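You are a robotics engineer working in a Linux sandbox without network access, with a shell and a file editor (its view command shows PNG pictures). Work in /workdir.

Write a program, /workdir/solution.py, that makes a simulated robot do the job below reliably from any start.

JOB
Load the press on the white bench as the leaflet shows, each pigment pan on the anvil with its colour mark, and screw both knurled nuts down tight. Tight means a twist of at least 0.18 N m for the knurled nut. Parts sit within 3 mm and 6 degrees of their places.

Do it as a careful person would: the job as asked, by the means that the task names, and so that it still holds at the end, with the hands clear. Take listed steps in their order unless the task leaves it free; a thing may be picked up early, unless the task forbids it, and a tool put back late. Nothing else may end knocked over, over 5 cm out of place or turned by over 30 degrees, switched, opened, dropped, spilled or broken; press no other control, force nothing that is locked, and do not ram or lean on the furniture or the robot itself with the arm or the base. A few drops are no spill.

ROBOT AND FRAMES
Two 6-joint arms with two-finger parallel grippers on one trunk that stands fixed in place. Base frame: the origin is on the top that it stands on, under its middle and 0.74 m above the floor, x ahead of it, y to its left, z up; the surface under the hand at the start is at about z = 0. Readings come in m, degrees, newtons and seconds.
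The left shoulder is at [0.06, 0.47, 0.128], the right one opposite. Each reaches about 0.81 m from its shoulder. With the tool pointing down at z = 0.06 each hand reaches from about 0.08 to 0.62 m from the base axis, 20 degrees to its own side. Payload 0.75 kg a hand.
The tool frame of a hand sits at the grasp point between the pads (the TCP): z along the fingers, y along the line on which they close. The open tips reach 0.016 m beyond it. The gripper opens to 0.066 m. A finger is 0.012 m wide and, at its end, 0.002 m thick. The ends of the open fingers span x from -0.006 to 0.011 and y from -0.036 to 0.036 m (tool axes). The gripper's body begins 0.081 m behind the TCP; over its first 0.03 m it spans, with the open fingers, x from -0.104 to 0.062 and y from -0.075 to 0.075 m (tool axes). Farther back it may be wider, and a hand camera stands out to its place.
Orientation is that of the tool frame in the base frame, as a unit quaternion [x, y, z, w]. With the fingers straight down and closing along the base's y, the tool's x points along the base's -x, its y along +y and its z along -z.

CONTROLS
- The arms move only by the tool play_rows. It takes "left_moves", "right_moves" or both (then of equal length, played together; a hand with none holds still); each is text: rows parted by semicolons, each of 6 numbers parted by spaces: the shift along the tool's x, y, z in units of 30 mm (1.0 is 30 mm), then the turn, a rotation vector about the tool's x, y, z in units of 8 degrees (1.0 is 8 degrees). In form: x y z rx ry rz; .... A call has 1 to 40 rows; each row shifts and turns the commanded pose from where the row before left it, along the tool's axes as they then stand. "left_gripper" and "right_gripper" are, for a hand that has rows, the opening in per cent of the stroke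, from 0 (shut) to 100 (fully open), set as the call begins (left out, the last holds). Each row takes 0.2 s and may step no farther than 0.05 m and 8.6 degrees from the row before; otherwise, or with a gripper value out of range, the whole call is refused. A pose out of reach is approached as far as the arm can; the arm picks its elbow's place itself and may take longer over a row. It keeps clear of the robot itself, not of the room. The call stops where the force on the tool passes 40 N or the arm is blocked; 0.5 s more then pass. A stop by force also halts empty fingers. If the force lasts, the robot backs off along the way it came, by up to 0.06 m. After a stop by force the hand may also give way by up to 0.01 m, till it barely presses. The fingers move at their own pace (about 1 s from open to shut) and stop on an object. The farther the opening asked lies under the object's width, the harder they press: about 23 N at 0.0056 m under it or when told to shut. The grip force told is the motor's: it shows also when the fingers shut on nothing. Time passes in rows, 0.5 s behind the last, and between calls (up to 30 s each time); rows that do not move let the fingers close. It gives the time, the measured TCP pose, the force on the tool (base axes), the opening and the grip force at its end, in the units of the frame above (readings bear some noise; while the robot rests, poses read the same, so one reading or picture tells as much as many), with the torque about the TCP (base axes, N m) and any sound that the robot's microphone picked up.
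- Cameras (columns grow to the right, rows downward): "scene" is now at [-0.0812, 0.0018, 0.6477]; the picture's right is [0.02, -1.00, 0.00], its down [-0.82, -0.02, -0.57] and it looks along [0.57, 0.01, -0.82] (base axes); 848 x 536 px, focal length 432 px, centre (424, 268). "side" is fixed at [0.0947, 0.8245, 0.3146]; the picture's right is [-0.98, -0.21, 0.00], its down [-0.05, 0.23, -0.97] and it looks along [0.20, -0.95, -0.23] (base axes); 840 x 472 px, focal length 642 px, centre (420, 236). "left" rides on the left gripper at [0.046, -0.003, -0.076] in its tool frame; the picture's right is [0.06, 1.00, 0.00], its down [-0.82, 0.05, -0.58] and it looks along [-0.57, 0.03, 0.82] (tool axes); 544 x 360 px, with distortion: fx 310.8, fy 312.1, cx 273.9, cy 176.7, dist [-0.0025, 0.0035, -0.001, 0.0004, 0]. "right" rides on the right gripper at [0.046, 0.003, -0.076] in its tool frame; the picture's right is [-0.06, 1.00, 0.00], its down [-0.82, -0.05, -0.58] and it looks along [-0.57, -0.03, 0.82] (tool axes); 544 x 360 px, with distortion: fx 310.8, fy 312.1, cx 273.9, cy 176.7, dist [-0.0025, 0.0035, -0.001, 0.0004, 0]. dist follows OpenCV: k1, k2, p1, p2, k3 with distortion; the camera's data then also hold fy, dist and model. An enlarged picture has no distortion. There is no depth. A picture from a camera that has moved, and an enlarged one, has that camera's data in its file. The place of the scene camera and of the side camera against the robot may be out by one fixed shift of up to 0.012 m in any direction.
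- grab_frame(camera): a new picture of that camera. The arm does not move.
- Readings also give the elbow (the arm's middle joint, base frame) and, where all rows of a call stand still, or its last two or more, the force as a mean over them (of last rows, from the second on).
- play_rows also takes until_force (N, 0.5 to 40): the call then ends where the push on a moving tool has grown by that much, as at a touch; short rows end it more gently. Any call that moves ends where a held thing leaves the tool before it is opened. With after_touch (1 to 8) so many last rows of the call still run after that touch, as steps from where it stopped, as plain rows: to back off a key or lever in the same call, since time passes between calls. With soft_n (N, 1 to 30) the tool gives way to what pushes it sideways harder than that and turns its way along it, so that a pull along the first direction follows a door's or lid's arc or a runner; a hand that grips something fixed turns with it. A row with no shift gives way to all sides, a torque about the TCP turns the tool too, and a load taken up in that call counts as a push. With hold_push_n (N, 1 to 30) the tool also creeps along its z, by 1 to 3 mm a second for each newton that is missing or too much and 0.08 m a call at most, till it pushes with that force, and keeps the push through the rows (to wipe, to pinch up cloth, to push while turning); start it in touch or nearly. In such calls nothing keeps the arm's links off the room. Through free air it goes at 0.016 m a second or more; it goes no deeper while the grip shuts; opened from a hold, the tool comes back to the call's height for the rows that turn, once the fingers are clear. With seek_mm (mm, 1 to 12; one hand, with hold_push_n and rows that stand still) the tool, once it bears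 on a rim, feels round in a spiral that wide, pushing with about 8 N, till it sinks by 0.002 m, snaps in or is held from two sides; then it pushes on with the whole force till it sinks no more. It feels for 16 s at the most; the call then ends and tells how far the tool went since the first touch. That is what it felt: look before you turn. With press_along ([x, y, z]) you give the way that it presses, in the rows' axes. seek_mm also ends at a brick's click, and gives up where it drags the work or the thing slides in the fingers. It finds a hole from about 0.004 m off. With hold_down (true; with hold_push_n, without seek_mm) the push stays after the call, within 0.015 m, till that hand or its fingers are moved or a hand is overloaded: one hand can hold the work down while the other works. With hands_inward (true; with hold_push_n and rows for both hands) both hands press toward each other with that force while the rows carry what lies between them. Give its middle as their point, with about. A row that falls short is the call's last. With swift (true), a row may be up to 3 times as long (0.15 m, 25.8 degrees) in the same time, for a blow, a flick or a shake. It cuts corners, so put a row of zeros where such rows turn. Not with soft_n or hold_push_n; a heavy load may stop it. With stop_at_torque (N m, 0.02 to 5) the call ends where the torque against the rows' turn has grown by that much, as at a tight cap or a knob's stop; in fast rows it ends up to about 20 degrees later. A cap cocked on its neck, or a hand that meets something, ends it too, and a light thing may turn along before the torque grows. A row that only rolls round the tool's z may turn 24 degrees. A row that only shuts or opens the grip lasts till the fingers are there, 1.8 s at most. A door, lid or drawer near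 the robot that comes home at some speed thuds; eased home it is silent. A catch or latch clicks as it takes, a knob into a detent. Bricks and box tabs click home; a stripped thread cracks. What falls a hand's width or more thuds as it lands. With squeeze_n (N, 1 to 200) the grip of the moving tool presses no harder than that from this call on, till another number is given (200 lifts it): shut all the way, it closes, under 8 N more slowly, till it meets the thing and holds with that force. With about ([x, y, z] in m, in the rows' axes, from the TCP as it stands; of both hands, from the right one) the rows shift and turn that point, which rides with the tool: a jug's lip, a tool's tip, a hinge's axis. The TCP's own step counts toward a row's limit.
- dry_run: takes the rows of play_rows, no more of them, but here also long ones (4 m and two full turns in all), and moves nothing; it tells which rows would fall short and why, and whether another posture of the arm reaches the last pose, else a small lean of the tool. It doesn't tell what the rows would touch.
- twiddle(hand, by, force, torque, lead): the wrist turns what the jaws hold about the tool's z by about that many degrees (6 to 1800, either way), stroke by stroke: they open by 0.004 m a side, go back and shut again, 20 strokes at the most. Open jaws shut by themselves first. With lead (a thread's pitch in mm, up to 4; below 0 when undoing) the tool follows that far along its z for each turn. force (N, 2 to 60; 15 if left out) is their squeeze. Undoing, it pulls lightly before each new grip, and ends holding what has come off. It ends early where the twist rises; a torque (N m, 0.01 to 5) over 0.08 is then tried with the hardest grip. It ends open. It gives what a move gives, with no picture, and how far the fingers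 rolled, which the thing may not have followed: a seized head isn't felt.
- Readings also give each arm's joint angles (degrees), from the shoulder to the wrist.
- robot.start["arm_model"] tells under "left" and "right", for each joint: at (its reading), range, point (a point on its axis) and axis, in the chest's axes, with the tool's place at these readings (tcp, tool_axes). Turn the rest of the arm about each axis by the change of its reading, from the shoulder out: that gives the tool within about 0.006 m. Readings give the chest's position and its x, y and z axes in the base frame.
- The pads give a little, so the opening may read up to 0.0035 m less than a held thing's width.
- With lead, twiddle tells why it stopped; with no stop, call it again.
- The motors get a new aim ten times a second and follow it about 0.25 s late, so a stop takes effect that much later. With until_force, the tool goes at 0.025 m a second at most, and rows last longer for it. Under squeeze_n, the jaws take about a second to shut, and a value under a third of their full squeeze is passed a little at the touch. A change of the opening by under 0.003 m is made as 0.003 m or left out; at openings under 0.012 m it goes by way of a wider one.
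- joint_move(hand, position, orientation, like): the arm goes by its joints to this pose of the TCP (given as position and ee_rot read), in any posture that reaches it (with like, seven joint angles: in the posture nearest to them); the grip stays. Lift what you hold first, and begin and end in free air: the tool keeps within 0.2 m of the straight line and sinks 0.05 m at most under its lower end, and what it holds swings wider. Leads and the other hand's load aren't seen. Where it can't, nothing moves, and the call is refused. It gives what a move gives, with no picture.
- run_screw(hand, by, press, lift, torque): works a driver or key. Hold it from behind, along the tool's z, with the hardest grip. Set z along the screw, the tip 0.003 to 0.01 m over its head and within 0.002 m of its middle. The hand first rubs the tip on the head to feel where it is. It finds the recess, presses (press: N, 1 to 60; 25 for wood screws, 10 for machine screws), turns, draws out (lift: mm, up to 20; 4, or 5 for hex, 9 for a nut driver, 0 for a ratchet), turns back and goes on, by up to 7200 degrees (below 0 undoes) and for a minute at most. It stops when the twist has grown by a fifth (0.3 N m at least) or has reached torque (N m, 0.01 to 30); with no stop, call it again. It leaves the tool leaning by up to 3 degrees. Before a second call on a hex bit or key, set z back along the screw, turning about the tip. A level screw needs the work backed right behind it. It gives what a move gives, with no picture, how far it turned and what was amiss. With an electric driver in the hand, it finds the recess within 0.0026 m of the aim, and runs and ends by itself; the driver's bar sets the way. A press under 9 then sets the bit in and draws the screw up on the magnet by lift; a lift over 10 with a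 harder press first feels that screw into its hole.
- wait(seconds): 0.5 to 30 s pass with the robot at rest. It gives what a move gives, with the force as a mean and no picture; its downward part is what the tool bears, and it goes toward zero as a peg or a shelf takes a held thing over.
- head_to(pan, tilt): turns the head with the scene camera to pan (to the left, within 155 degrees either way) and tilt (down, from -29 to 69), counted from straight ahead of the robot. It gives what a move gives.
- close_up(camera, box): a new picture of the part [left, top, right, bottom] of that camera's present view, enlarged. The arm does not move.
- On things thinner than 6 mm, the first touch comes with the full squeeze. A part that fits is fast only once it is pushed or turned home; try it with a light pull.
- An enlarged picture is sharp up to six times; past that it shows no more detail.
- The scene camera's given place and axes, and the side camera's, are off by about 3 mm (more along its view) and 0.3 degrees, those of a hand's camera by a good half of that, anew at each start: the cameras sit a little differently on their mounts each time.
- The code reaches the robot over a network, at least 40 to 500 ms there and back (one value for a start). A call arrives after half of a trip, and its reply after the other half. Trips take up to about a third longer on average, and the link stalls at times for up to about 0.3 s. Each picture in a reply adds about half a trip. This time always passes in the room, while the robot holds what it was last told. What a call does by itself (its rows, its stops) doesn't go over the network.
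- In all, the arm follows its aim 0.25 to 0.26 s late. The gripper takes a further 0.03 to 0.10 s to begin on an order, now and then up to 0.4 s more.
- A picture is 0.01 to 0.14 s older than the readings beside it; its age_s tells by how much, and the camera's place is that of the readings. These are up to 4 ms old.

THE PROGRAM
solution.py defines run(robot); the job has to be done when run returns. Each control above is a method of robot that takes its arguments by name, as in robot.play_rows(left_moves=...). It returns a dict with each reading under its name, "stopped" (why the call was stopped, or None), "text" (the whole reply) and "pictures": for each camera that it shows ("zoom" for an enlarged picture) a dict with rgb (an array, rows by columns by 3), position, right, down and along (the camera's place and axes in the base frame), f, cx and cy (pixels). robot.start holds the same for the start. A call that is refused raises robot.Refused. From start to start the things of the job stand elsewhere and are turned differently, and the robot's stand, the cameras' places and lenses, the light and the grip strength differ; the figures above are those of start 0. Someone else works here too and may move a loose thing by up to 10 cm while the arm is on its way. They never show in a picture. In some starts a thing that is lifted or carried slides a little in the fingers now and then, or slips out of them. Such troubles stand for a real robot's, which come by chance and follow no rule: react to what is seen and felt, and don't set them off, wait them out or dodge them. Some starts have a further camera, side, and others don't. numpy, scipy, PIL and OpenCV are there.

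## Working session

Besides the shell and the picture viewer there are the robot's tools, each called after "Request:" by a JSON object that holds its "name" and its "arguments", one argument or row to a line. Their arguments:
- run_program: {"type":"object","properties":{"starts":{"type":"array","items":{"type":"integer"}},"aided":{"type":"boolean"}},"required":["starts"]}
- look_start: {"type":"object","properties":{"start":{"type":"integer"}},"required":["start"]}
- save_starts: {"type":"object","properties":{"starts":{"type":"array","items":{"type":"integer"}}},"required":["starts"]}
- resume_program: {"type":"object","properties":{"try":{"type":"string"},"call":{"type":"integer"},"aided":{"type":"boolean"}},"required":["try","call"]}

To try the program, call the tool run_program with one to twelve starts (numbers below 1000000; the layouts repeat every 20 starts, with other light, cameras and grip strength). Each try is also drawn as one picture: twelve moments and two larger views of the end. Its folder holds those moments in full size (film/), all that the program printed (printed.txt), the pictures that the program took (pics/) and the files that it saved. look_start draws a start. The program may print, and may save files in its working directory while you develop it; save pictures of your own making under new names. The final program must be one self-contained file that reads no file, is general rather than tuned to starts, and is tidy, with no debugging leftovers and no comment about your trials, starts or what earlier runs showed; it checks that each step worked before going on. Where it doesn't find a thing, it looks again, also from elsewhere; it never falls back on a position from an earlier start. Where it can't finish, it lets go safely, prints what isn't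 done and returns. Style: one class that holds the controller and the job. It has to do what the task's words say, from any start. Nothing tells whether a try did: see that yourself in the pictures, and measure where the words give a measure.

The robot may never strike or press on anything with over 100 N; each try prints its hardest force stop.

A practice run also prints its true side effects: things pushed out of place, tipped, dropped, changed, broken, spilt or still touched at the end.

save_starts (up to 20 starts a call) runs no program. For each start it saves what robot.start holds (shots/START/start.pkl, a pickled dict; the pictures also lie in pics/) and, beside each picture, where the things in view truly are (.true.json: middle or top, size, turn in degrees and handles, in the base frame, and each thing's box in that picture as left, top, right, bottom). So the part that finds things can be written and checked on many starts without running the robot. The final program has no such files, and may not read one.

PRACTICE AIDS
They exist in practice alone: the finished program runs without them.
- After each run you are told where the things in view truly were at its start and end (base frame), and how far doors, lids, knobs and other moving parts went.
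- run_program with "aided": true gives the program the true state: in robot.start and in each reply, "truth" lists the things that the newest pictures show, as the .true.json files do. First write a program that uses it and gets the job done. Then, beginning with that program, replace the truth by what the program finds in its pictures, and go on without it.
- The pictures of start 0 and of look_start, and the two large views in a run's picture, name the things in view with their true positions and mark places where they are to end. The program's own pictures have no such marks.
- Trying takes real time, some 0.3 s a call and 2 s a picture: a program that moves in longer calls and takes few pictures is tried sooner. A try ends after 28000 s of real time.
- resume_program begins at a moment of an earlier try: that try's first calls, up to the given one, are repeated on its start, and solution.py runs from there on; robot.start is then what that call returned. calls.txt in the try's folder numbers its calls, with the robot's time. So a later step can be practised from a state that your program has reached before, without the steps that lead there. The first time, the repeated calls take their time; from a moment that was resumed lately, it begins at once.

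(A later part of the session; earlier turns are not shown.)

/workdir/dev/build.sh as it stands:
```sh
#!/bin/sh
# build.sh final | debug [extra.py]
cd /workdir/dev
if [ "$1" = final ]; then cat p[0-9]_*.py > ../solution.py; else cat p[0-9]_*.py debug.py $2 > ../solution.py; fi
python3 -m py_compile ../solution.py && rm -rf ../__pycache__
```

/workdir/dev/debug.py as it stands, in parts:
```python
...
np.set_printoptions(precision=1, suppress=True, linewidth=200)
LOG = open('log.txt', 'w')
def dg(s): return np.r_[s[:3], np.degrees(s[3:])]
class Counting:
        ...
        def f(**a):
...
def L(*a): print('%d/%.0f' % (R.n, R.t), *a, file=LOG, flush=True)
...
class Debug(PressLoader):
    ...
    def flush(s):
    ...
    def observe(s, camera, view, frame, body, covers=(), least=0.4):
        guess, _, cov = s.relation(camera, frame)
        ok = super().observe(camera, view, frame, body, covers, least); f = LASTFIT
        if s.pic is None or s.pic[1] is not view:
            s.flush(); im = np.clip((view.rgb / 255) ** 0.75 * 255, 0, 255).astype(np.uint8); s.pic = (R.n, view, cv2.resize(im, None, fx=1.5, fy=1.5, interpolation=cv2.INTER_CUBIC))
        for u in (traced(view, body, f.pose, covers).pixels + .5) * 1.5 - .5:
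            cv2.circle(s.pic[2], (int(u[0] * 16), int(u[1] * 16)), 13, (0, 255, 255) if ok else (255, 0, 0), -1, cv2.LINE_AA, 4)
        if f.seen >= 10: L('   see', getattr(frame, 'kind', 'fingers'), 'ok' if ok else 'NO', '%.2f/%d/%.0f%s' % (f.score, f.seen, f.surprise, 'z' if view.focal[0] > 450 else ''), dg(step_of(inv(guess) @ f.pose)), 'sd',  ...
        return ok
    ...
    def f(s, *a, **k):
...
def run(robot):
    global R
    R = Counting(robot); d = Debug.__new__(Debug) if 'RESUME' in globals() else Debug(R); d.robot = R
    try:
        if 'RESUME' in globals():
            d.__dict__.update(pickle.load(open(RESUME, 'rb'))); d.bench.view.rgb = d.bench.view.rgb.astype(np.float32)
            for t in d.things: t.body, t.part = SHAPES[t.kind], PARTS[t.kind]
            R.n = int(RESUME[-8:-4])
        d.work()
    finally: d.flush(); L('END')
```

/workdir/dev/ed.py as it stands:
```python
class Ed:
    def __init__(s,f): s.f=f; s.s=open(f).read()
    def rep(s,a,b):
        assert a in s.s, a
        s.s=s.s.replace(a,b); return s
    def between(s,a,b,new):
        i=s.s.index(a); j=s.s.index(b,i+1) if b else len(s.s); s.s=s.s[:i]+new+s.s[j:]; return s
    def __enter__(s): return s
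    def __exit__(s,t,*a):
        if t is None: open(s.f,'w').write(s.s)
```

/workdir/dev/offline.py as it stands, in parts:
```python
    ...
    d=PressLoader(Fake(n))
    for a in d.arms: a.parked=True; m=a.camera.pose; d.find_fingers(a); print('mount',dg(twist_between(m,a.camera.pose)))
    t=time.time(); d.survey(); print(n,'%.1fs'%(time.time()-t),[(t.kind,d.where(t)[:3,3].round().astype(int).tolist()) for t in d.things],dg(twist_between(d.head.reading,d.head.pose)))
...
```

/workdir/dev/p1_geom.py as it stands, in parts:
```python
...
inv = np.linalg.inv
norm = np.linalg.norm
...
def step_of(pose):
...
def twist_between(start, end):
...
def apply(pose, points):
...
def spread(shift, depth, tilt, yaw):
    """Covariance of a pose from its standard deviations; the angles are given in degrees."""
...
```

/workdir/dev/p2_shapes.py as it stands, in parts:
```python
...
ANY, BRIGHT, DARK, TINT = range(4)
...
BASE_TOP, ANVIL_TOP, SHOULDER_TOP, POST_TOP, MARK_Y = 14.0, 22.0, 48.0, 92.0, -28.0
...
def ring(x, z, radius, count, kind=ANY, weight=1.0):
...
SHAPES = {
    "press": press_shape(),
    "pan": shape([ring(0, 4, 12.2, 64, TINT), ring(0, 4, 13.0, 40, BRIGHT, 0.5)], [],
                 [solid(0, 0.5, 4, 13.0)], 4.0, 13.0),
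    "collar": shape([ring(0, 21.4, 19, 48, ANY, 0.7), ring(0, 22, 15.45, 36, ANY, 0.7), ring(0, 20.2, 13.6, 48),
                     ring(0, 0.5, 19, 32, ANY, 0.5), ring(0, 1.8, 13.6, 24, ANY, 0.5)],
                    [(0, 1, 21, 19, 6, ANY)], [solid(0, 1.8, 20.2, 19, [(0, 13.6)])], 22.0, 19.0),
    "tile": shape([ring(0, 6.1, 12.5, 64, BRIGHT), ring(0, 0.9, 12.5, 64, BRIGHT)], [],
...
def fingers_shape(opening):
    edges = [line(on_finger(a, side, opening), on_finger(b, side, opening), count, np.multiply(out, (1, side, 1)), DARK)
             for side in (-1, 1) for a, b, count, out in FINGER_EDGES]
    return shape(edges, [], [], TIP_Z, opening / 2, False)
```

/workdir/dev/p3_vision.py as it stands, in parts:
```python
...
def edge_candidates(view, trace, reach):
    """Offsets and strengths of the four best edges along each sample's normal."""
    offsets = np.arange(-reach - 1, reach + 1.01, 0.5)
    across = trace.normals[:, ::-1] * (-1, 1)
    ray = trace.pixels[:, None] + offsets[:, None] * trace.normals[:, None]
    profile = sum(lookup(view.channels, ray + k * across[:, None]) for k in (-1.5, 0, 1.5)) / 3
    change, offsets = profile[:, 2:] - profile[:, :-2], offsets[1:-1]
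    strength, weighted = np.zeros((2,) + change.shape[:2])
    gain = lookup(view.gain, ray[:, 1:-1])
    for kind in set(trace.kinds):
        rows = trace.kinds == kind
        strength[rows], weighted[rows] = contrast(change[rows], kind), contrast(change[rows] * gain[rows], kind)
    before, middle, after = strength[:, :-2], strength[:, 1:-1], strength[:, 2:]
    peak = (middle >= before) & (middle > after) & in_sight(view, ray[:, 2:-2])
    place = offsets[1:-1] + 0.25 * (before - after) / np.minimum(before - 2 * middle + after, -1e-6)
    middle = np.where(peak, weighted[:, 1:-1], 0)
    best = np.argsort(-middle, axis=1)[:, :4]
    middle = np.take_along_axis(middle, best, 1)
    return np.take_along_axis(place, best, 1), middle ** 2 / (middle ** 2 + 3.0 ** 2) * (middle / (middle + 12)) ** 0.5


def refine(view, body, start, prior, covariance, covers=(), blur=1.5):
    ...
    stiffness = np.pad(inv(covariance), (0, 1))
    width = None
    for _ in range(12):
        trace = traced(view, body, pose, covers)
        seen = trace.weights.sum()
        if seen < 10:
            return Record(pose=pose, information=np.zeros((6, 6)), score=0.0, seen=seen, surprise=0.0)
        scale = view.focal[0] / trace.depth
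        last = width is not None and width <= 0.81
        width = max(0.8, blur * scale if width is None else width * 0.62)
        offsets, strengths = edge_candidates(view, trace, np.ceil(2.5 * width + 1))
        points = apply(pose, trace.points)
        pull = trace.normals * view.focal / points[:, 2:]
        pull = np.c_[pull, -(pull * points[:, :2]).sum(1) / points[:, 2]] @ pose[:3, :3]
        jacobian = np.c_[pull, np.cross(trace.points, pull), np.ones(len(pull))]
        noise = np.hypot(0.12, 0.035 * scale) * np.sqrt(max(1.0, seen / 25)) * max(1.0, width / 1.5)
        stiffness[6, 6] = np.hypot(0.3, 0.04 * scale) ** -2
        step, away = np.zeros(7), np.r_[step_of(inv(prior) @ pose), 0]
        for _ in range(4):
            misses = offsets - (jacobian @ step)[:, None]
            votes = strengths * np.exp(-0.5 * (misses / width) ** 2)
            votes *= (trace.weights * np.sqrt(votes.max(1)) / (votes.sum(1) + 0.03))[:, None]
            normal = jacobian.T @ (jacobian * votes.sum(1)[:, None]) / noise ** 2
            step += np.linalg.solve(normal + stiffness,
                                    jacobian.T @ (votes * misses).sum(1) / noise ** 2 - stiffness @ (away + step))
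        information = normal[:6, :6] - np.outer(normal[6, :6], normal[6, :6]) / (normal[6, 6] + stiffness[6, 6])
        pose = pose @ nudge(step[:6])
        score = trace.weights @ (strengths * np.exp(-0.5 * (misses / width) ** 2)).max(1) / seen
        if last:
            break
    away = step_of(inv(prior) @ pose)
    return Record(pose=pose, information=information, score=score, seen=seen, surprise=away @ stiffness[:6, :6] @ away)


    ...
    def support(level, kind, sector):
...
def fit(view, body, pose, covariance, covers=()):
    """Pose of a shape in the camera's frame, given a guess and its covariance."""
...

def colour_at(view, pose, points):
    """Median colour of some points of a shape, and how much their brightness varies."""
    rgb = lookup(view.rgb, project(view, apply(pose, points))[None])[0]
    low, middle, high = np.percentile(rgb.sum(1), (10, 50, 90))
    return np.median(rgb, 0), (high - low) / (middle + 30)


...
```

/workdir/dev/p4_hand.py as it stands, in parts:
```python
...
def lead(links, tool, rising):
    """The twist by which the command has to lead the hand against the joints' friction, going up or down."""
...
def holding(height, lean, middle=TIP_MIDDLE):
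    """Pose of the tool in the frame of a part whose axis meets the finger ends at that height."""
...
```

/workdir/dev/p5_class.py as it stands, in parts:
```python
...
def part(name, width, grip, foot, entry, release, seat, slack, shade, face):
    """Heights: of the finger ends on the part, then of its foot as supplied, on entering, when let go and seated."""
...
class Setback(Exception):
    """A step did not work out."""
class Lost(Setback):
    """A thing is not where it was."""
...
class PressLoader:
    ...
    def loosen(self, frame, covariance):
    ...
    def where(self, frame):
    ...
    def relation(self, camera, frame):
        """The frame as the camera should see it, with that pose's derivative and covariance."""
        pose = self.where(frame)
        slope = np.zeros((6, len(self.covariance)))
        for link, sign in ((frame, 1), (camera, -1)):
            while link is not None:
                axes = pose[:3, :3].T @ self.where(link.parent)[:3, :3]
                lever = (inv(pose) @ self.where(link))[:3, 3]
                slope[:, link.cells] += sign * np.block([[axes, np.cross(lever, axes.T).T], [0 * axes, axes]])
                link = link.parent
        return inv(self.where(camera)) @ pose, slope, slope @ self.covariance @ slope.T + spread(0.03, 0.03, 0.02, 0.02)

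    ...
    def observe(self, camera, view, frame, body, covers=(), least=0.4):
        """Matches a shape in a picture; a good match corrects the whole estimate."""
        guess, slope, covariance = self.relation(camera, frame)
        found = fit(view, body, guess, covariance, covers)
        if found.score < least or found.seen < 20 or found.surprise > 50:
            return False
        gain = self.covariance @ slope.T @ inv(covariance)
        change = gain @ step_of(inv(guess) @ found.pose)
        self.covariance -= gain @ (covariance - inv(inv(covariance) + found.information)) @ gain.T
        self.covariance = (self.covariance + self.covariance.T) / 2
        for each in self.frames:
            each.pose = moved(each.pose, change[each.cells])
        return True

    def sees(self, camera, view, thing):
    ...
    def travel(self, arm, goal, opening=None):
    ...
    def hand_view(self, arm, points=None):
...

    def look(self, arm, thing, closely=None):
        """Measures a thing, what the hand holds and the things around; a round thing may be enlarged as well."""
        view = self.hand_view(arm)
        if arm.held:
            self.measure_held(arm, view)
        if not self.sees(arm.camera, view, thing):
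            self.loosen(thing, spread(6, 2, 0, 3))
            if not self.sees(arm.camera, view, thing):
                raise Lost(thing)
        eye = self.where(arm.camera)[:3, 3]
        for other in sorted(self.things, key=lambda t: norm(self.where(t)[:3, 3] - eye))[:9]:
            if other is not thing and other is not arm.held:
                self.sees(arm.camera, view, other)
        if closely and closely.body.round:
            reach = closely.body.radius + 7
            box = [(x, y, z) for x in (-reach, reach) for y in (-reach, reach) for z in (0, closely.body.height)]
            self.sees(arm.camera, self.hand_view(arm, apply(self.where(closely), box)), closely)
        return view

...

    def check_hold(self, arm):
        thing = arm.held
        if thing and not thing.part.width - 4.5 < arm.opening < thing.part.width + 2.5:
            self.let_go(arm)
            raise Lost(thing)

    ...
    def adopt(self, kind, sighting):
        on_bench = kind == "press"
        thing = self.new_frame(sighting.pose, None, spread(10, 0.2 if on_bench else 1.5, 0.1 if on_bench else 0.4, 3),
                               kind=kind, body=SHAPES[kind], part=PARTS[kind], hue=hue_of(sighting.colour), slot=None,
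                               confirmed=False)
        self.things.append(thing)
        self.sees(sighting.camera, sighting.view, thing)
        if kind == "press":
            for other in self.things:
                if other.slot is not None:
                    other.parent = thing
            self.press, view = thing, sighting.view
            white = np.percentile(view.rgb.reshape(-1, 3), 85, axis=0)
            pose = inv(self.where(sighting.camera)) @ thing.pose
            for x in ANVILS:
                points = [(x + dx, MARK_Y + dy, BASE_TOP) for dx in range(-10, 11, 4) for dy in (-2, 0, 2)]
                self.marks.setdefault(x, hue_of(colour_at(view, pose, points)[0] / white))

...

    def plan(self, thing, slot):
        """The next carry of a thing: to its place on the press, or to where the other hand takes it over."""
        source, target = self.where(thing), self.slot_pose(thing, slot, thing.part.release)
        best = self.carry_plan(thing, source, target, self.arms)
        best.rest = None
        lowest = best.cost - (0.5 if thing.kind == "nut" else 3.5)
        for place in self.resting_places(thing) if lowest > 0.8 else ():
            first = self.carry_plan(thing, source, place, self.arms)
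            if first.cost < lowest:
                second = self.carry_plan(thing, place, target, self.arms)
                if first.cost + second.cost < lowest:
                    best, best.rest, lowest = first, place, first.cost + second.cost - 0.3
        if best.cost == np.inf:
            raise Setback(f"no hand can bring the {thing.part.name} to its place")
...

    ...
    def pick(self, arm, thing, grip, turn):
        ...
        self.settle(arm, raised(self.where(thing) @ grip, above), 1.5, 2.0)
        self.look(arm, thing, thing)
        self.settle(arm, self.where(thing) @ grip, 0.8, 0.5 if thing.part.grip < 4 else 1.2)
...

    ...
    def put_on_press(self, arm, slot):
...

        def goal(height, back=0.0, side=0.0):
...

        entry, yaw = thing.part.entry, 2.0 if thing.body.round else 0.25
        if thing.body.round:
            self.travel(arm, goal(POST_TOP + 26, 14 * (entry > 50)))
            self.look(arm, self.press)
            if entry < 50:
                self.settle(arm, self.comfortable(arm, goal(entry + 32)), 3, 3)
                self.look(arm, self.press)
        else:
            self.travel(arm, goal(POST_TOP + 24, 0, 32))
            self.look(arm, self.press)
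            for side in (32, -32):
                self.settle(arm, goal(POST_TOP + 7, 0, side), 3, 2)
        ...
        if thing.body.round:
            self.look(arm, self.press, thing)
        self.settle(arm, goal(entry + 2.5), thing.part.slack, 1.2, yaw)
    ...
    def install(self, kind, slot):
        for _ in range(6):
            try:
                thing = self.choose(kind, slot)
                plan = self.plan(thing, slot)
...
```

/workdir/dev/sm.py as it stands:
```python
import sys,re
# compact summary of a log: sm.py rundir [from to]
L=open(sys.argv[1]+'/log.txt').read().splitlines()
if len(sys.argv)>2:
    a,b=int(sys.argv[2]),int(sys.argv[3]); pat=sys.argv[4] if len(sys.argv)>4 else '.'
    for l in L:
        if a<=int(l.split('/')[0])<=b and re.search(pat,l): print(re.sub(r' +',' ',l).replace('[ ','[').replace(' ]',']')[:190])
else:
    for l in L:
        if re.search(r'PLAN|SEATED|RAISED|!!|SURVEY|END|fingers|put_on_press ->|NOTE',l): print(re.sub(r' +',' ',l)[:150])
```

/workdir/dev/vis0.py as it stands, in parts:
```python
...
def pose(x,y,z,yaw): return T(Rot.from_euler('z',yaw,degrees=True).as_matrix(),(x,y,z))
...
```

```bash
cd /workdir/dev; sed -i "s/m=a.camera.pose; d.find_fingers(a); print('mount',dg(twist_between(m,a.camera.pose)))/pass/" offline.py; (python3 offline.py 16 0 1 | grep -v '^  ' | cut -c1-520) & python3 offline.py 3 11 18 | grep -v '^  ' | cut -c1-520; wait; ./build.sh debug
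```

```text
3 19.3s [('press', [281, 56, 0]), ('plate', [337, -265, 13]), ('bar', [405, -269, 12]), ('collar', [295, 247, 1]), ('collar', [312, 392, 1]), ('collar', [304, 320, 1]), ('pan', [222, 326, 13]), ('pan', [230, 398, 13]), ('pan', [213, 255, 13]), ('plunger', [217, -318, 5]), ('plunger', [220, -259, 5]), ('plunger', [223, -199, 5]), ('tile', [390, 381, 10]), ('tile', [381, 309, 10]), ('tile', [373, 237, 11]), ('nut', [274, -222, 5]), ('nut', [270, -301, 5])] [-1.55 -3.95  0.14  0.42 -0.35  0.02]
11 17.7s [('press', [175, -78, 0]), ('plate', [328, -239, 14]), ('bar', [395, -355, 12]), ('collar', [283, 217, 1]), ('collar', [276, 289, 1]), ('collar', [290, 145, 0]), ('pan', [201, 207, 13]), ('pan', [208, 136, 13]), ('pan', [194, 279, 13]), ('plunger', [209, -414, 4]), ('plunger', [209, -354, 5]), ('plunger', [209, -294, 6]), ('tile', [368, 152, 10]), ('tile', [354, 295, 10]), ('tile', [361, 223, 10]), ('nut', [262, -314, 4]), ('nut', [263, -394, 4])] [ 0.99 -2.05  2.26  0.11  0.22  0.01]
18 18.2s [('press', [267, -72, 0]), ('plate', [331, -299, 13]), ('bar', [399, -299, 12]), ('collar', [299, 180, 1]), ('collar', [300, 253, 1]), ('collar', [302, 325, 1]), ('pan', [218, 252, 13]), ('pan', [216, 181, 13]), ('pan', [219, 324, 13]), ('plunger', [213, -358, 5]), ('plunger', [214, -298, 4]), ('plunger', [213, -238, 5]), ('tile', [380, 322, 10]), ('tile', [377, 178, 10]), ('tile', [378, 250, 10]), ('nut', [266, -258, 5]), ('nut', [266, -338, 5])] [-0.3  -2.69  1.33  0.09 -0.03  0.02]
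16 18.0s [('press', [351, -76, 0]), ('plate', [396, -374, 14]), ('bar', [441, -301, 12]), ('collar', [345, 210, 1]), ('collar', [347, 282, 2]), ('collar', [343, 138, 1]), ('pan', [263, 211, 13]), ('pan', [260, 139, 13]), ('pan', [265, 283, 13]), ('plunger', [262, -378, 6]), ('plunger', [256, -319, 5]), ('plunger', [250, -259, 5]), ('tile', [421, 135, 10]), ('tile', [423, 207, 10]), ('tile', [425, 279, 10]), ('nut', [313, -354, 4]), ('nut', [305, -274, 5])] [ 1.33 -1.34  2.25 -0.19  0.31  0.05]
0 16.7s [('press', [296, -33, 0]), ('plate', [386, -320, 13]), ('bar', [455, -320, 12]), ('collar', [349, 312, 2]), ('collar', [331, 169, 1]), ('collar', [340, 241, 1]), ('pan', [258, 250, 13]), ('pan', [249, 178, 13]), ('pan', [268, 321, 13]), ('plunger', [270, -381, 5]), ('plunger', [270, -322, 3]), ('plunger', [268, -262, 5]), ('tile', [408, 158, 10]), ('tile', [417, 230, 10]), ('tile', [427, 301, 10]), ('nut', [323, -361, 4]), ('nut', [321, -281, 4])] [-2.29 -1.39  3.74  0.05 -0.28  0.01]
1 17.9s [('press', [288, -99, 0]), ('plate', [329, -417, 14]), ('bar', [398, -412, 13]), ('collar', [272, 229, 1]), ('collar', [291, 85, 1]), ('collar', [282, 157, 0]), ('pan', [200, 145, 13]), ('pan', [191, 217, 13]), ('pan', [209, 74, 13]), ('plunger', [218, -488, 4]), ('plunger', [213, -427, 6]), ('plunger', [207, -368, 6]), ('tile', [369, 95, 10]), ('tile', [350, 238, 10]), ('tile', [359, 166, 10]), ('nut', [270, -464, 4]), ('nut', [263, -384, 4])] [-1.35 -1.67  9.73  0.09  0.07  0.03]
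```

```bash
cd /workdir/dev; python3 - <<'E'
from ed import Ed
with Ed('p5_class.py') as e:
    e.rep("spread(10, 0.2 if on_bench else 1.5, 0.1 if on_bench else 0.4, 3),","spread(10, 0.2, 0.1, 3),")
    e.rep("        on_bench = kind == \"press\"\n","")
    e.rep("""        self.sees(sighting.camera, sighting.view, thing)
        if kind == "press":
""","""        self.sees(sighting.camera, sighting.view, thing)
        if kind != "press":
            self.loosen(thing, spread(0.5, 1.2, 0.4, 0))
        else:
""")
    e.rep("for _ in range(6):\n            try:\n                thing = self.choose","for _ in range(3):\n            try:\n                thing = self.choose")
E
./build.sh debug
```

```text
(no output)
```

Request:
{"name": "run_program", "arguments": {
  "starts": [5]
}}

```text
start 5: the program ran to its end; ended at 364 s after 182 calls; force stops 0; side effects: none; picture: runs/012_start5/film.png
truly, at the start (base frame, m): three pan press middle [0.22, 0.0, 0.046], turned -17.0 degrees; pan of loose green pigment middle [0.266, 0.186, 0.015], turned -88.0 degrees; die collar middle [0.342, 0.332, 0.015], turned -88.0 degrees; pressing tile middle [0.422, 0.335, 0.014], turned -88.0 degrees; brass plunger middle [0.262, -0.19, 0.021], turned -90.0 degrees; pan of loose purple pigment middle [0.262, 0.33, 0.015], turned -88.0 degrees; die collar middle [0.344, 0.26, 0.015], turned -88.0 degrees; pressing tile middle [0.424, 0.263, 0.014], turned -88.0 degrees; brass plunger middle [0.262, -0.25, 0.021], turned -90.0 degrees; pan of loose orange pigment middle [0.264, 0.258, 0.015], turned -88.0 degrees; die collar middle [0.346, 0.188, 0.015], turned -88.0 degrees; pressing tile middle [0.426, 0.191, 0.014], turned -88.0 degrees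; brass plunger middle [0.262, -0.31, 0.021], turned -90.0 degrees; guide plate middle [0.379, -0.25, 0.022], turned -90.0 degrees; pressure bar middle [0.447, -0.25, 0.018], turned -90.0 degrees; knurled nut middle [0.315, -0.21, 0.012], turned -90.0 degrees
truly, at the end (base frame, m): three pan press middle [0.22, 0.0, 0.046], turned -17.0 degrees; pan of loose green pigment middle [0.174, 0.015, 0.024], turned -58.0 degrees; die collar middle [0.342, 0.332, 0.015], turned -88.0 degrees; pressing tile middle [0.422, 0.335, 0.014], turned -88.0 degrees; brass plunger middle [0.262, -0.19, 0.021], turned -90.0 degrees; pan of loose purple pigment middle [0.22, 0.0, 0.024], turned -91.0 degrees; die collar middle [0.344, 0.26, 0.015], turned -88.0 degrees; pressing tile middle [0.424, 0.263, 0.014], turned -88.0 degrees; brass plunger middle [0.262, -0.25, 0.021], turned -90.0 degrees; pan of loose orange pigment middle [0.267, -0.015, 0.024], turned -75.0 degrees; die collar middle [0.174, 0.015, 0.025], turned -151.0 degrees; pressing tile middle [0.426, 0.191, 0.014], turned -88.0 degrees; brass plunger middle [0.262, -0.31, 0.021], turned -90.0 degrees; guide plate middle [0.379, -0.25, 0.022], turned -90.0 degrees; pressure bar middle [0.447, -0.25, 0.018], turned -90.0 degrees; knurled nut middle [0.315, -0.21, 0.012], turned -90.0 degrees
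Not finished: the collar does not sit
```

```bash
cd /workdir/dev; python3 sm.py ../runs/012_start5 | tail -n +5; python3 sm.py ../runs/012_start5 0 200 'see collar|lower ->' | tail -32
```

```text
8/14 SURVEY
15/22 PLAN pan -48.0 left cost 0.6 lean 0 rest None 0.1s
47/110 put_on_press -> -0.2
51/113 SEATED pan True [-0.8 0.2 -0. ] tilt 0.2
51/113 PLAN pan 0.0 left cost 0.2 lean 0 rest None 0.0s
79/174 put_on_press -> -0.3
83/178 SEATED pan True [-0.2 0.4 0.2] tilt 0.3
83/178 PLAN pan 48.0 left cost 0.3 lean 0 rest None 0.0s
105/221 put_on_press -> 1.0
109/224 SEATED pan True [ 0.7 -0.8 0. ] tilt 0.2
109/224 PLAN collar -48.0 left cost 0.4 lean 0 rest None 0.1s
114/236 pick RAISED the collar is not in sight
114/236 SURVEY
120/243 PLAN collar -48.0 left cost 0.5 lean 0 rest None 0.1s
145/295 put_on_press -> -0.1
149/298 SEATED collar True [-0.2 0.9 -0. ] tilt 0.2
149/298 PLAN collar 0.0 left cost 0.2 lean 0 rest None 0.0s
154/310 pick RAISED the collar is not in sight
154/310 SURVEY
160/318 PLAN collar 0.0 left cost 0.2 lean 0 rest None 0.0s
165/333 pick RAISED the collar is not in sight
165/333 SURVEY
171/340 PLAN collar 0.0 left cost 0.2 lean 0 rest None 0.0s
176/356 pick RAISED the collar is not in sight
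176/356 SURVEY
182/363 END
105/221 lower -> 1.0
111/230 see collar ok 0.55/132/3 [0.4 2.2 0.3 1.3 -2.2 -0.] sd [5.6 5.6 4.7 1.4 1.4 3.4]
111/230 see collar NO 0.36/11/40 [4.4 -11.2 -0.6 -0.3 -0.1 -1.5] sd [2.6 1.9 0.8 0.3 0.3 3.3]
114/236 see collar NO 0.01/131/49 [2.8 4.6 2.8 -0.1 -0. -0.4] sd [0.9 0.9 1. 0.3 0.3 3.2]
114/236 see collar NO 0.05/123/21 [24.8 -12.2 0.8 0.1 -0.2 0.1] sd [6.1 6.1 2.3 0.3 0.3 4.4]
120/243 see collar ok 0.61/131/1z [0.1 -0.1 -0.3 0.1 0.1 -0.] sd [10.3 10.2 0.5 0.1 0.1 3.]
122/252 see collar ok 0.57/132/2 [3.8 0.1 -4.8 0.7 -1.4 0.1] sd [5.1 5.3 4.3 1.5 1.5 3.6]
122/252 see collar ok 0.48/131/12 [3. 1.3 -4. -0.7 0.8 -0.1] sd [2. 2.2 1.5 0.5 0.5 3.4]
122/252 see collar ok 0.44/51/34 [-2.9 -0.2 4.9 0.7 -0.5 2.8] sd [1.9 0.4 1.1 0.4 0.4 3.3]
124/256 see collar ok 0.59/131/7 [0.1 0.2 2. 0.1 0.5 0.2] sd [0.9 0.9 1.1 0.3 0.3 3.2]
124/256 see collar ok 0.49/129/5 [-0.2 0.2 0.7 0. 0.1 0.2] sd [0.3 0.3 0.7 0.2 0.2 3.]
124/256 see collar ok 0.50/40/13 [0.3 -0.2 -0.3 -0.5 -0.6 0.7] sd [0.3 0.3 0.4 0.2 0.3 2.9]
125/256 see collar ok 0.54/131/19z [-0.6 -0.1 1.1 0.1 0.3 0.6] sd [0.2 0.1 0.3 0.2 0.1 3.1]
131/270 see collar ok 0.50/116/2 [0.1 0.2 1. 0. -0.1 0.] sd [0.8 0.6 0.8 1. 1.4 1.5]
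133/274 see collar ok 0.58/116/1 [-0.1 -0. 0.3 -0.1 -0.1 -0.] sd [0.5 0.1 0.6 0.2 1. 1.5]
136/280 see collar ok 0.61/116/1 [0.2 0. -0.4 -0. -0.1 -0.] sd [0.5 0.1 0.6 0.2 1. 1.5]
137/280 see collar ok 0.65/118/5z [-0.2 -0. 0.2 0. 0.2 0.] sd [0.1 0.1 0.3 0.1 0.1 1.5]
145/295 lower -> -0.1
148/298 see collar ok 0.59/124/0 [-0.3 0.8 0.2 0.2 -0.7 -0.] sd [1.5 1.5 1.5 3. 3. 1.]
149/298 see collar ok 0.60/125/8z [-0.3 0. -0.2 -0.1 0.6 -0.] sd [0.2 0.2 0.4 0.3 0.3 1.]
151/304 see collar ok 0.52/131/3 [2.2 2.9 0.3 1.1 -2.3 0.] sd [6. 5.9 5. 1.5 1.5 3.5]
154/310 see collar NO 0.33/131/9 [1.1 0.4 -0.8 0.3 0.7 0.3] sd [0.9 0.9 0.9 0.3 0.3 3.1]
154/310 see collar NO 0.33/131/5 [1.2 0.4 -1. 0.2 0.7 0.1] sd [6.1 6.1 2.2 0.3 0.3 4.3]
160/318 see collar ok 0.62/131/0z [0.2 -0.1 -0.3 0. 0. -0.] sd [10.3 10.2 0.5 0.1 0.1 3.]
162/327 see collar ok 0.51/131/1 [0.3 -0.5 0.6 0.3 -0.2 0.] sd [2.4 2.4 1.8 0.6 0.6 3.2]
165/333 see collar NO 0.34/131/21 [1.4 0.4 -3.9 0.3 0.6 0.7] sd [0.8 0.8 1. 0.3 0.3 3.2]
165/333 see collar NO 0.32/131/10 [1. 0.3 -2.7 0.2 1. 1.1] sd [6.1 6.1 2.2 0.3 0.3 4.4]
171/340 see collar ok 0.63/131/1z [0.2 -0.1 -0.2 0.1 0.1 -0.] sd [10.2 10.2 0.5 0.1 0.1 3.]
173/350 see collar ok 0.51/131/2 [-0. -0.3 -0.1 0.1 -0.8 0.] sd [2.4 2.4 1.8 0.6 0.6 3.2]
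176/356 see collar NO 0.35/131/22 [1.1 0.5 -4.1 0.3 0.7 0.5] sd [0.8 0.8 1. 0.3 0.3 3.2]
176/356 see collar NO 0.33/131/15 [0.9 0.5 -3.4 0.4 1.1 1.2] sd [6.1 6.1 2.2 0.3 0.3 4.4]
182/363 see collar ok 0.62/131/1z [0.2 -0.2 -0.3 0. 0. -0.] sd [10.2 10.2 0.5 0.1 0.1 3.]
```

```bash
cd /workdir/runs/012_start5; python3 ../../dev/mont.py /tmp/m.png 2 816 o0114.jpg o0154.jpg o0165.jpg o0122.jpg
```

```text
(no output)
```

View /tmp/m.png

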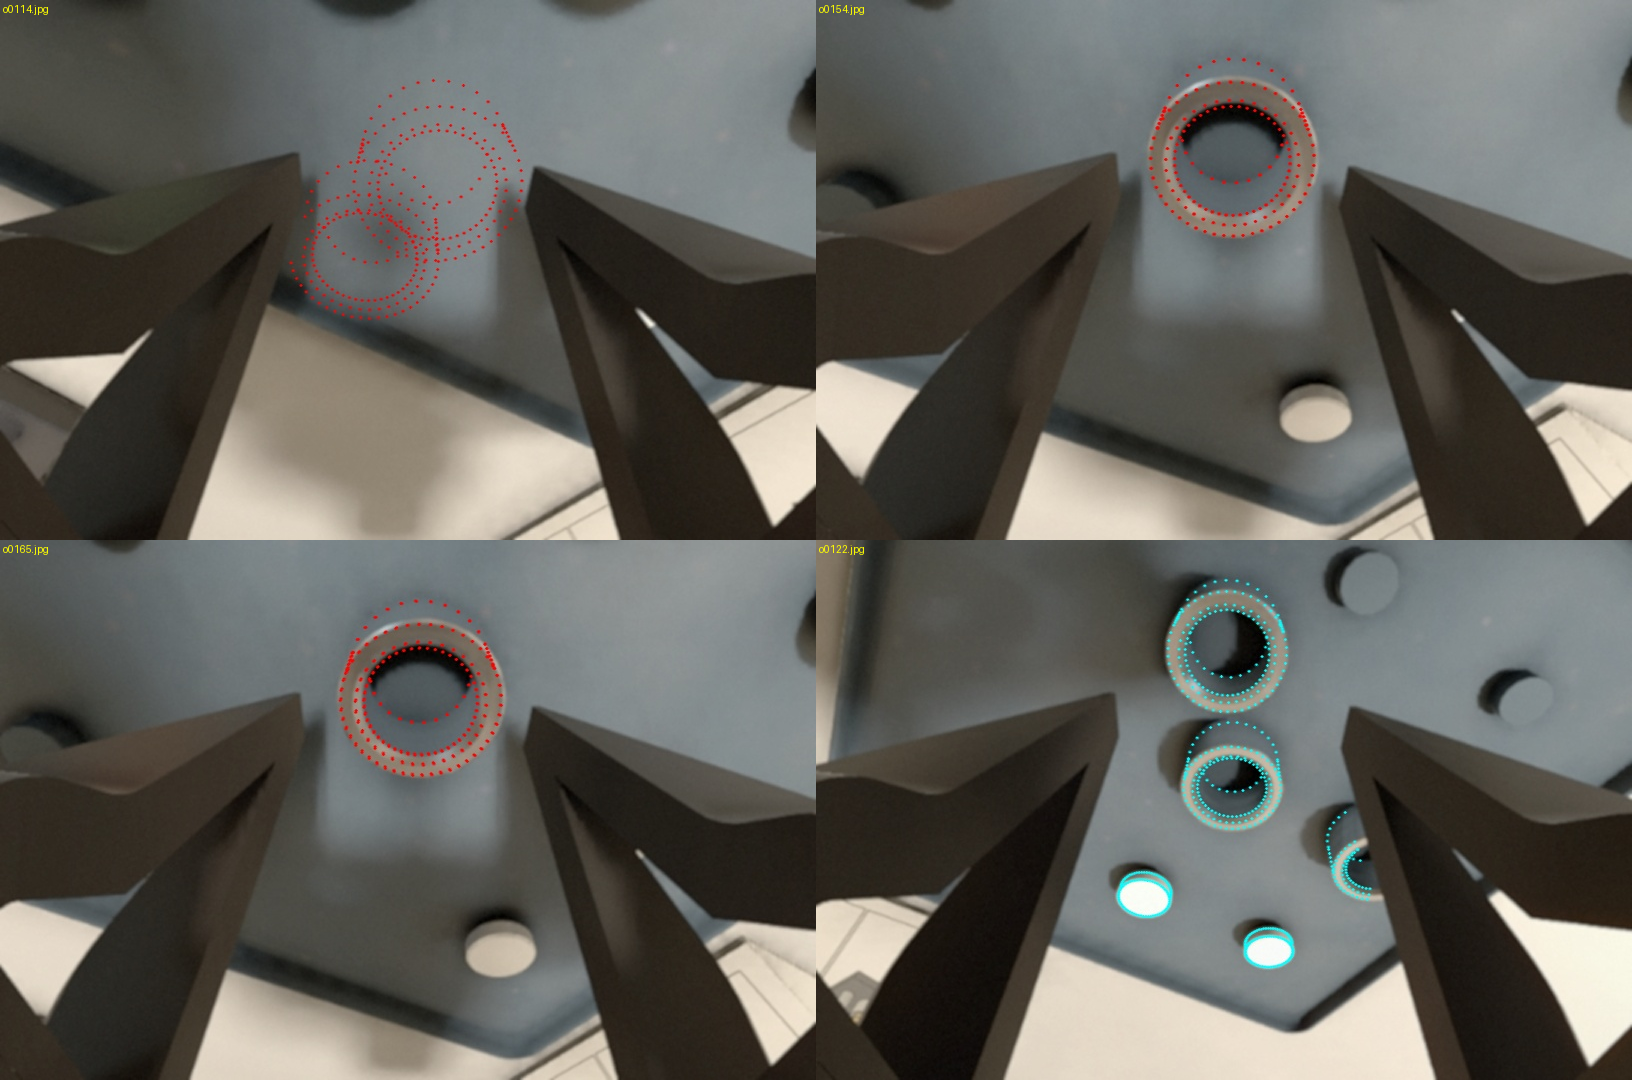

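```bash
cd /workdir/dev; python3 - <<'E'
from ed import Ed
with Ed('p3_vision.py') as e:
    e.rep("""    middle = np.take_along_axis(middle, best, 1)
    return np.take_along_axis(place, best, 1), middle ** 2 / (middle ** 2 + 3.0 ** 2) * (middle / (middle + 12)) ** 0.5
""","""    return np.take_along_axis(place, best, 1), np.take_along_axis(middle, best, 1)
""")
    e.rep("""        offsets, strengths = edge_candidates(view, trace, np.ceil(2.5 * width + 1))
""","""        offsets, strengths = edge_candidates(view, trace, np.ceil(2.5 * width + 1))
        presence = strengths ** 2 / (strengths ** 2 + 2.7 ** 2)
""")
    e.rep("votes = strengths * np.exp(-0.5 * (misses / width) ** 2)","votes = presence * np.sqrt(strengths / (strengths + 12)) * np.exp(-0.5 * (misses / width) ** 2)")
    e.rep("score = trace.weights @ (strengths * np.exp(-0.5 * (misses / width) ** 2)).max(1) / seen","support = presence * (strengths / (strengths + 12)) ** 0.15 * np.exp(-0.5 * (misses / width) ** 2)\n        score = trace.weights @ support.max(1) / seen")
    e.rep("last = width is not None and width <= 0.81\n        width = max(0.8, blur * scale if width is None else width * 0.62)","finest = np.hypot(0.8, 0.09 * scale)\n        last = width is not None and width <= 1.02 * finest\n        width = max(finest, blur * scale if width is None else width * 0.62)")
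    e.rep("def colour_at(",'''def doubt(view, body, pose):
    """Covariance of what blur, glare and the coarse shape add to a fitted pose."""
    distance = norm(pose[:3, 3]) + 1
    blur = 0.3 * distance / view.focal[0] + 0.02
    share = blur / min(body.radius, 40)
    ray = np.r_[pose[:3, 3] @ pose[:3, :3], 0, 0, 0]
    return spread(0.6 * blur, 0.6 * blur, 60 * share, 30 * share) + np.outer(ray, ray) * (0.7 * share) ** 2


def colour_at(''')
with Ed('p2_shapes.py') as e:
    e.rep("ring(0, 0.5, 19, 32, ANY, 0.5), ring(0, 1.8, 13.6, 24, ANY, 0.5)],\n                    [(0, 1, 21, 19, 6, ANY)]","ring(0, 0.5, 19, 32, ANY, 0.3), ring(0, 1.8, 13.6, 24, ANY, 0.3)],\n                    [(0, 1, 21, 19, 2, ANY)]")
    e.rep("ring(0, 21.4, 19, 48, ANY, 0.7)","ring(0, 21.4, 19, 56)")
    e.rep("ring(0, 22, 15.45, 36, ANY, 0.7)","ring(0, 22, 15.45, 36, ANY, 0.5)")
    e.rep("TIP_Z, opening / 2, False)","TIP_Z, 40, False)")
with Ed('p5_class.py') as e:
    e.rep("slope @ self.covariance @ slope.T + spread(0.03, 0.03, 0.02, 0.02)","slope @ self.covariance @ slope.T")
    e.rep("""        found = fit(view, body, guess, covariance, covers)
""","""        covariance += doubt(view, body, guess)
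        found = fit(view, body, guess, covariance, covers)
""")
    e.between("    def look(self","    def check_hold",'''    def close_view(self, arm, thing):
        """An enlarged picture of a round thing, or else a whole one."""
        if not thing.body.round:
            return self.hand_view(arm)
        reach = thing.body.radius + 7
        box = [(x, y, z) for x in (-reach, reach) for y in (-reach, reach) for z in (0, thing.body.height)]
        return self.hand_view(arm, apply(self.where(thing), box))

    def look(self, arm, thing):
        """Measures a thing and the things around it from the hand's camera."""
        view = self.hand_view(arm)
        if not self.sees(arm.camera, view, thing):
            self.loosen(thing, spread(6, 2, 0, 3))
            if not self.sees(arm.camera, view, thing) and not self.sees(arm.camera, self.close_view(arm, thing), thing):
                raise Lost(thing)
        self.look_around(arm, view, thing)
        return view

    def look_around(self, arm, view, thing):
        eye = self.where(arm.camera)[:3, 3]
        for other in sorted(self.things, key=lambda t: norm(self.where(t)[:3, 3] - eye))[:8]:
            if other is not thing and other is not arm.held and (other.slot is None or not other.confirmed):
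                self.sees(arm.camera, view, other)

    def look_closely(self, arm, thing):
        if not self.sees(arm.camera, self.close_view(arm, thing), thing):
            self.look(arm, thing)

    def measure_held(self, arm):
        """Measures how the thing sits in the fingers, in which it may have slid."""
        view = self.close_view(arm, arm.held)
        for shift, turn in ((0.5, 1.0), (3, 8)):
            self.loosen(arm.held, np.diag(np.r_[shift, 0.05, shift, np.radians([0.2, turn, 0.1])] ** 2))
            if self.sees(arm.camera, view, arm.held):
                return
        raise Setback(f"the {arm.held.part.name} cannot be made out in the fingers")

''')
    e.rep("self.look(arm, thing, thing)","self.look_closely(arm, thing)")
    e.rep("""        view = self.hand_view(arm)
        self.measure_held(arm, view)
        for other in self.things:
            if other is not thing:
                self.sees(arm.camera, view, other)
""","""        self.measure_held(arm)
        self.look_around(arm, self.hand_view(arm), thing)
""")
    e.rep("""            self.travel(arm, goal(POST_TOP + 26, 14 * (entry > 50)))
""","""            self.travel(arm, goal(POST_TOP + 26, 14 * (entry > 50)))
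            self.measure_held(arm)
""")
    e.rep("""            self.travel(arm, goal(POST_TOP + 24, 0, 32))
""","""            self.travel(arm, goal(POST_TOP + 24, 0, 32))
            self.measure_held(arm)
""")
    e.rep("""        if thing.body.round:
            self.look(arm, self.press, thing)
""","""        self.measure_held(arm)
        if thing.body.round:
            self.look(arm, self.press)
""")
    e.rep("""        self.look(arm, self.press, thing)""","""        self.look(arm, self.press)
        if thing.body.round:
            self.sees(arm.camera, self.close_view(arm, thing), thing)""")
    e.rep("for _ in range(3):\n            try:\n                thing = self.choose","for _ in range(4):\n            try:\n                thing = self.choose")
with Ed('debug.py') as e:
    e.between("    def look(s","    def plan(s","""    def look(s, arm, thing):
        L('  look', thing.kind)
        v = super().look(arm, thing); L('  err', dg(twist_between(arm.reading, arm.pose))); return v
    def measure_held(s, arm):
        super().measure_held(arm); L('  held', dg(step_of(arm.held.pose @ holding(arm.held.part.grip, 0))))
""")
    e.rep("        if s.pic is None or s.pic[1] is not view:","""        name = lambda b: next((k for k in SHAPES if SHAPES[k] is b), 'fingers')
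        arm = camera.parent
        OBS.append(dict(n=R.n, kind=name(body), guess=guess, cov=cov, covers=[(name(b), p) for b, p in covers], tool=inv(camera.pose) if arm else None, opening=arm and arm.opening, pose=f.pose, score=f.score, ok=ok, held=bool(arm) and arm.held is frame))
        if s.pic is None or s.pic[1] is not view:""")
    e.rep("LOG = open","OBS = []\nLOG = open")
    e.rep("finally: d.flush(); L('END')","finally: d.flush(); L('END'); pickle.dump(OBS, open('obs.pkl', 'wb'))")
E
python3 offline.py 0 | grep -v '^  ' | cut -c1-520; ./build.sh debug
```

```text
0 19.4s [('press', [296, -32, 0]), ('plate', [385, -320, 13]), ('bar', [454, -319, 13]), ('collar', [348, 313, 4]), ('collar', [329, 170, 4]), ('collar', [338, 242, 4]), ('pan', [258, 252, 13]), ('pan', [249, 180, 13]), ('pan', [268, 323, 13]), ('plunger', [269, -382, 4]), ('plunger', [268, -322, 4]), ('plunger', [268, -262, 4]), ('tile', [408, 160, 10]), ('tile', [418, 231, 10]), ('tile', [428, 303, 10]), ('nut', [322, -361, 4]), ('nut', [321, -281, 4])] [-3.86 -1.33  5.88  0.14 -0.27 -0.01]
```

Request:
{"name": "run_program", "arguments": {
  "starts": [5]
}}

```text
start 5: the program ran to its end; ended at 433 s after 224 calls; force stops 0; side effects: none; picture: runs/013_start5/film.png
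truly, at the start (base frame, m): three pan press middle [0.22, 0.0, 0.046], turned -17.0 degrees; pan of loose green pigment middle [0.266, 0.186, 0.015], turned -88.0 degrees; die collar middle [0.342, 0.332, 0.015], turned -88.0 degrees; pressing tile middle [0.422, 0.335, 0.014], turned -88.0 degrees; brass plunger middle [0.262, -0.19, 0.021], turned -90.0 degrees; pan of loose purple pigment middle [0.262, 0.33, 0.015], turned -88.0 degrees; die collar middle [0.344, 0.26, 0.015], turned -88.0 degrees; pressing tile middle [0.424, 0.263, 0.014], turned -88.0 degrees; brass plunger middle [0.262, -0.25, 0.021], turned -90.0 degrees; pan of loose orange pigment middle [0.264, 0.258, 0.015], turned -88.0 degrees; die collar middle [0.346, 0.188, 0.015], turned -88.0 degrees; pressing tile middle [0.426, 0.191, 0.014], turned -88.0 degrees; brass plunger middle [0.262, -0.31, 0.021], turned -90.0 degrees; guide plate middle [0.379, -0.25, 0.022], turned -90.0 degrees; pressure bar middle [0.447, -0.25, 0.018], turned -90.0 degrees; knurled nut middle [0.315, -0.21, 0.012], turned -90.0 degrees
truly, at the end (base frame, m): three pan press middle [0.22, 0.0, 0.046], turned -17.0 degrees; pan of loose green pigment middle [0.176, 0.015, 0.024], turned 118.0 degrees; die collar middle [0.266, -0.014, 0.025], turned -75.0 degrees; pressing tile middle [0.422, 0.335, 0.014], turned -88.0 degrees; brass plunger middle [0.262, -0.19, 0.021], turned -90.0 degrees; pan of loose purple pigment middle [0.22, 0.0, 0.024], turned -76.0 degrees; die collar middle [0.22, 0.0, 0.025], turned -46.0 degrees; pressing tile middle [0.424, 0.263, 0.014], turned -88.0 degrees; brass plunger middle [0.262, -0.25, 0.021], turned -90.0 degrees; pan of loose orange pigment middle [0.266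, -0.014, 0.024], turned -75.0 degrees; die collar middle [0.175, 0.015, 0.025], turned -62.0 degrees; pressing tile middle [0.176, 0.015, 0.03], turned -66.0 degrees; brass plunger middle [0.262, -0.31, 0.021], turned -90.0 degrees; guide plate middle [0.379, -0.25, 0.022], turned -90.0 degrees; pressure bar middle [0.447, -0.25, 0.018], turned -90.0 degrees; knurled nut middle [0.315, -0.21, 0.012], turned -90.0 degrees
Not finished: no hand can bring the tile to its place
```

```bash
cd /workdir/dev; python3 sm.py ../runs/013_start5 | tail -n +5; python3 sm.py ../runs/013_start5 200 230 'see|held|lower|err'; ls ../runs/013_start5/*.pkl
```

```text
8/14 SURVEY
15/22 PLAN pan -48.0 left cost 0.6 lean 0 rest None 0.1s
42/102 put_on_press -> 0.4
46/106 SEATED pan True [-0.2 0.1 -0.2] tilt 0.3
46/106 PLAN pan 0.0 left cost 0.2 lean 0 rest None 0.0s
72/163 put_on_press -> 0.3
76/166 SEATED pan True [ 0.3 -0.7 0.1] tilt 0.5
76/166 PLAN pan 48.0 left cost 0.3 lean 0 rest None 0.0s
102/220 put_on_press -> 0.7
106/224 SEATED pan True [ 0.5 -0.5 -0. ] tilt 0.1
106/224 PLAN collar -48.0 left cost 0.4 lean 0 rest None 0.0s
133/274 put_on_press -> -0.0
137/278 SEATED collar True [-0.5 0.9 -0. ] tilt 0.4
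137/278 PLAN collar 0.0 left cost 0.2 lean 0 rest None 0.0s
161/323 put_on_press -> -0.1
165/326 SEATED collar True [-0.7 0.7 -0. ] tilt 0.4
165/326 PLAN collar 48.0 left cost 0.2 lean 0 rest None 0.0s
193/382 put_on_press -> -0.3
197/385 SEATED collar True [-0.2 0.4 -0.4] tilt 0.2
197/385 PLAN tile -48.0 left cost 0.3 lean 0 rest None 0.0s
220/429 put_on_press -> 1.0
224/433 SEATED tile False [ 1.8 1.6 -1.4] tilt 9.6
224/433 END
202/397 see tile NO 0.84/95/60z [2.4 0.7 4.5 -0. 6.9 0.3] sd [1.3 1.3 2.4 0.9 0.9 3.5]
203/397 see tile ok 0.83/95/25 [3. 0.9 4. 0.1 4.9 0.1] sd [1.3 1.3 2.4 0.9 0.9 3.5]
203/397 see tile NO 0.00/37/26 [5. -9.4 -1.3 0.1 0. -1.7] sd [2.6 1.9 1.3 0.7 0.7 3.3]
203/397 err [-2.6 4.2 -0.5 4.7 2.1 0.1]
209/413 see tile ok 0.56/68/22z [-0.4 -0.2 0.9 -1.1 -6.5 -0.1] sd [0.8 0.6 0.8 1. 1.4 1.5]
209/413 held [2.1 0.2 -2.4 1.1 -6.3 0.2]
210/413 see press ok 0.70/130/6 [-9.8 0.3 -3.3 1.3 3.6 -0.1] sd [6.6 6.8 5.3 1.6 1.6 2.1]
210/413 err [-0.3 5.9 -0. 2.6 -0.8 0.2]
212/417 see press ok 0.73/94/2 [1. -0.4 -0.6 -0.3 -0.1 0.3] sd [1.4 1.4 1.5 0.5 0.5 0.4]
212/417 err [-0.9 6.5 0.5 2.8 -0.8 -0.1]
215/422 see tile ok 0.50/68/16z [0.5 0.2 -0.7 0.9 -3.4 0.5] sd [0.5 0.1 0.7 0.5 1.1 1.5]
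215/422 held [2.7 0.2 -2. 0.4 -9.5 -0.4]
216/422 see press ok 0.69/65/2 [0.6 0. 0.1 -0.2 -0. 0.2] sd [0.7 0.6 0.8 0.3 0.3 0.2]
216/422 err [-1.5 6.7 0.4 2.9 -0.8 -0.2]
217/426 lower 2.5
220/429 lower -> 1.0
223/433 see press ok 0.70/148/1 [-0.2 0.4 0.5 -0.2 0.1 0.1] sd [0.6 0.6 0.6 0.3 0.3 0.2]
223/433 err [-1.5 6.3 0. 2.9 -0.9 -0.3]
224/433 see tile ok 0.63/39/14z [1.9 1.6 -1.7 6.8 -7. -0.1] sd [1.5 1.5 1.6 3. 3. 1.]
../runs/013_start5/obs.pkl
../runs/013_start5/state0106.pkl
../runs/013_start5/state0137.pkl
../runs/013_start5/state0165.pkl
../runs/013_start5/state0197.pkl
```

```bash
cd /workdir/runs/013_start5; python3 ../../dev/mont.py /tmp/m.png 2 816 o0202.jpg o0209.jpg o0215.jpg o0224.jpg
```

```text
(no output)
```

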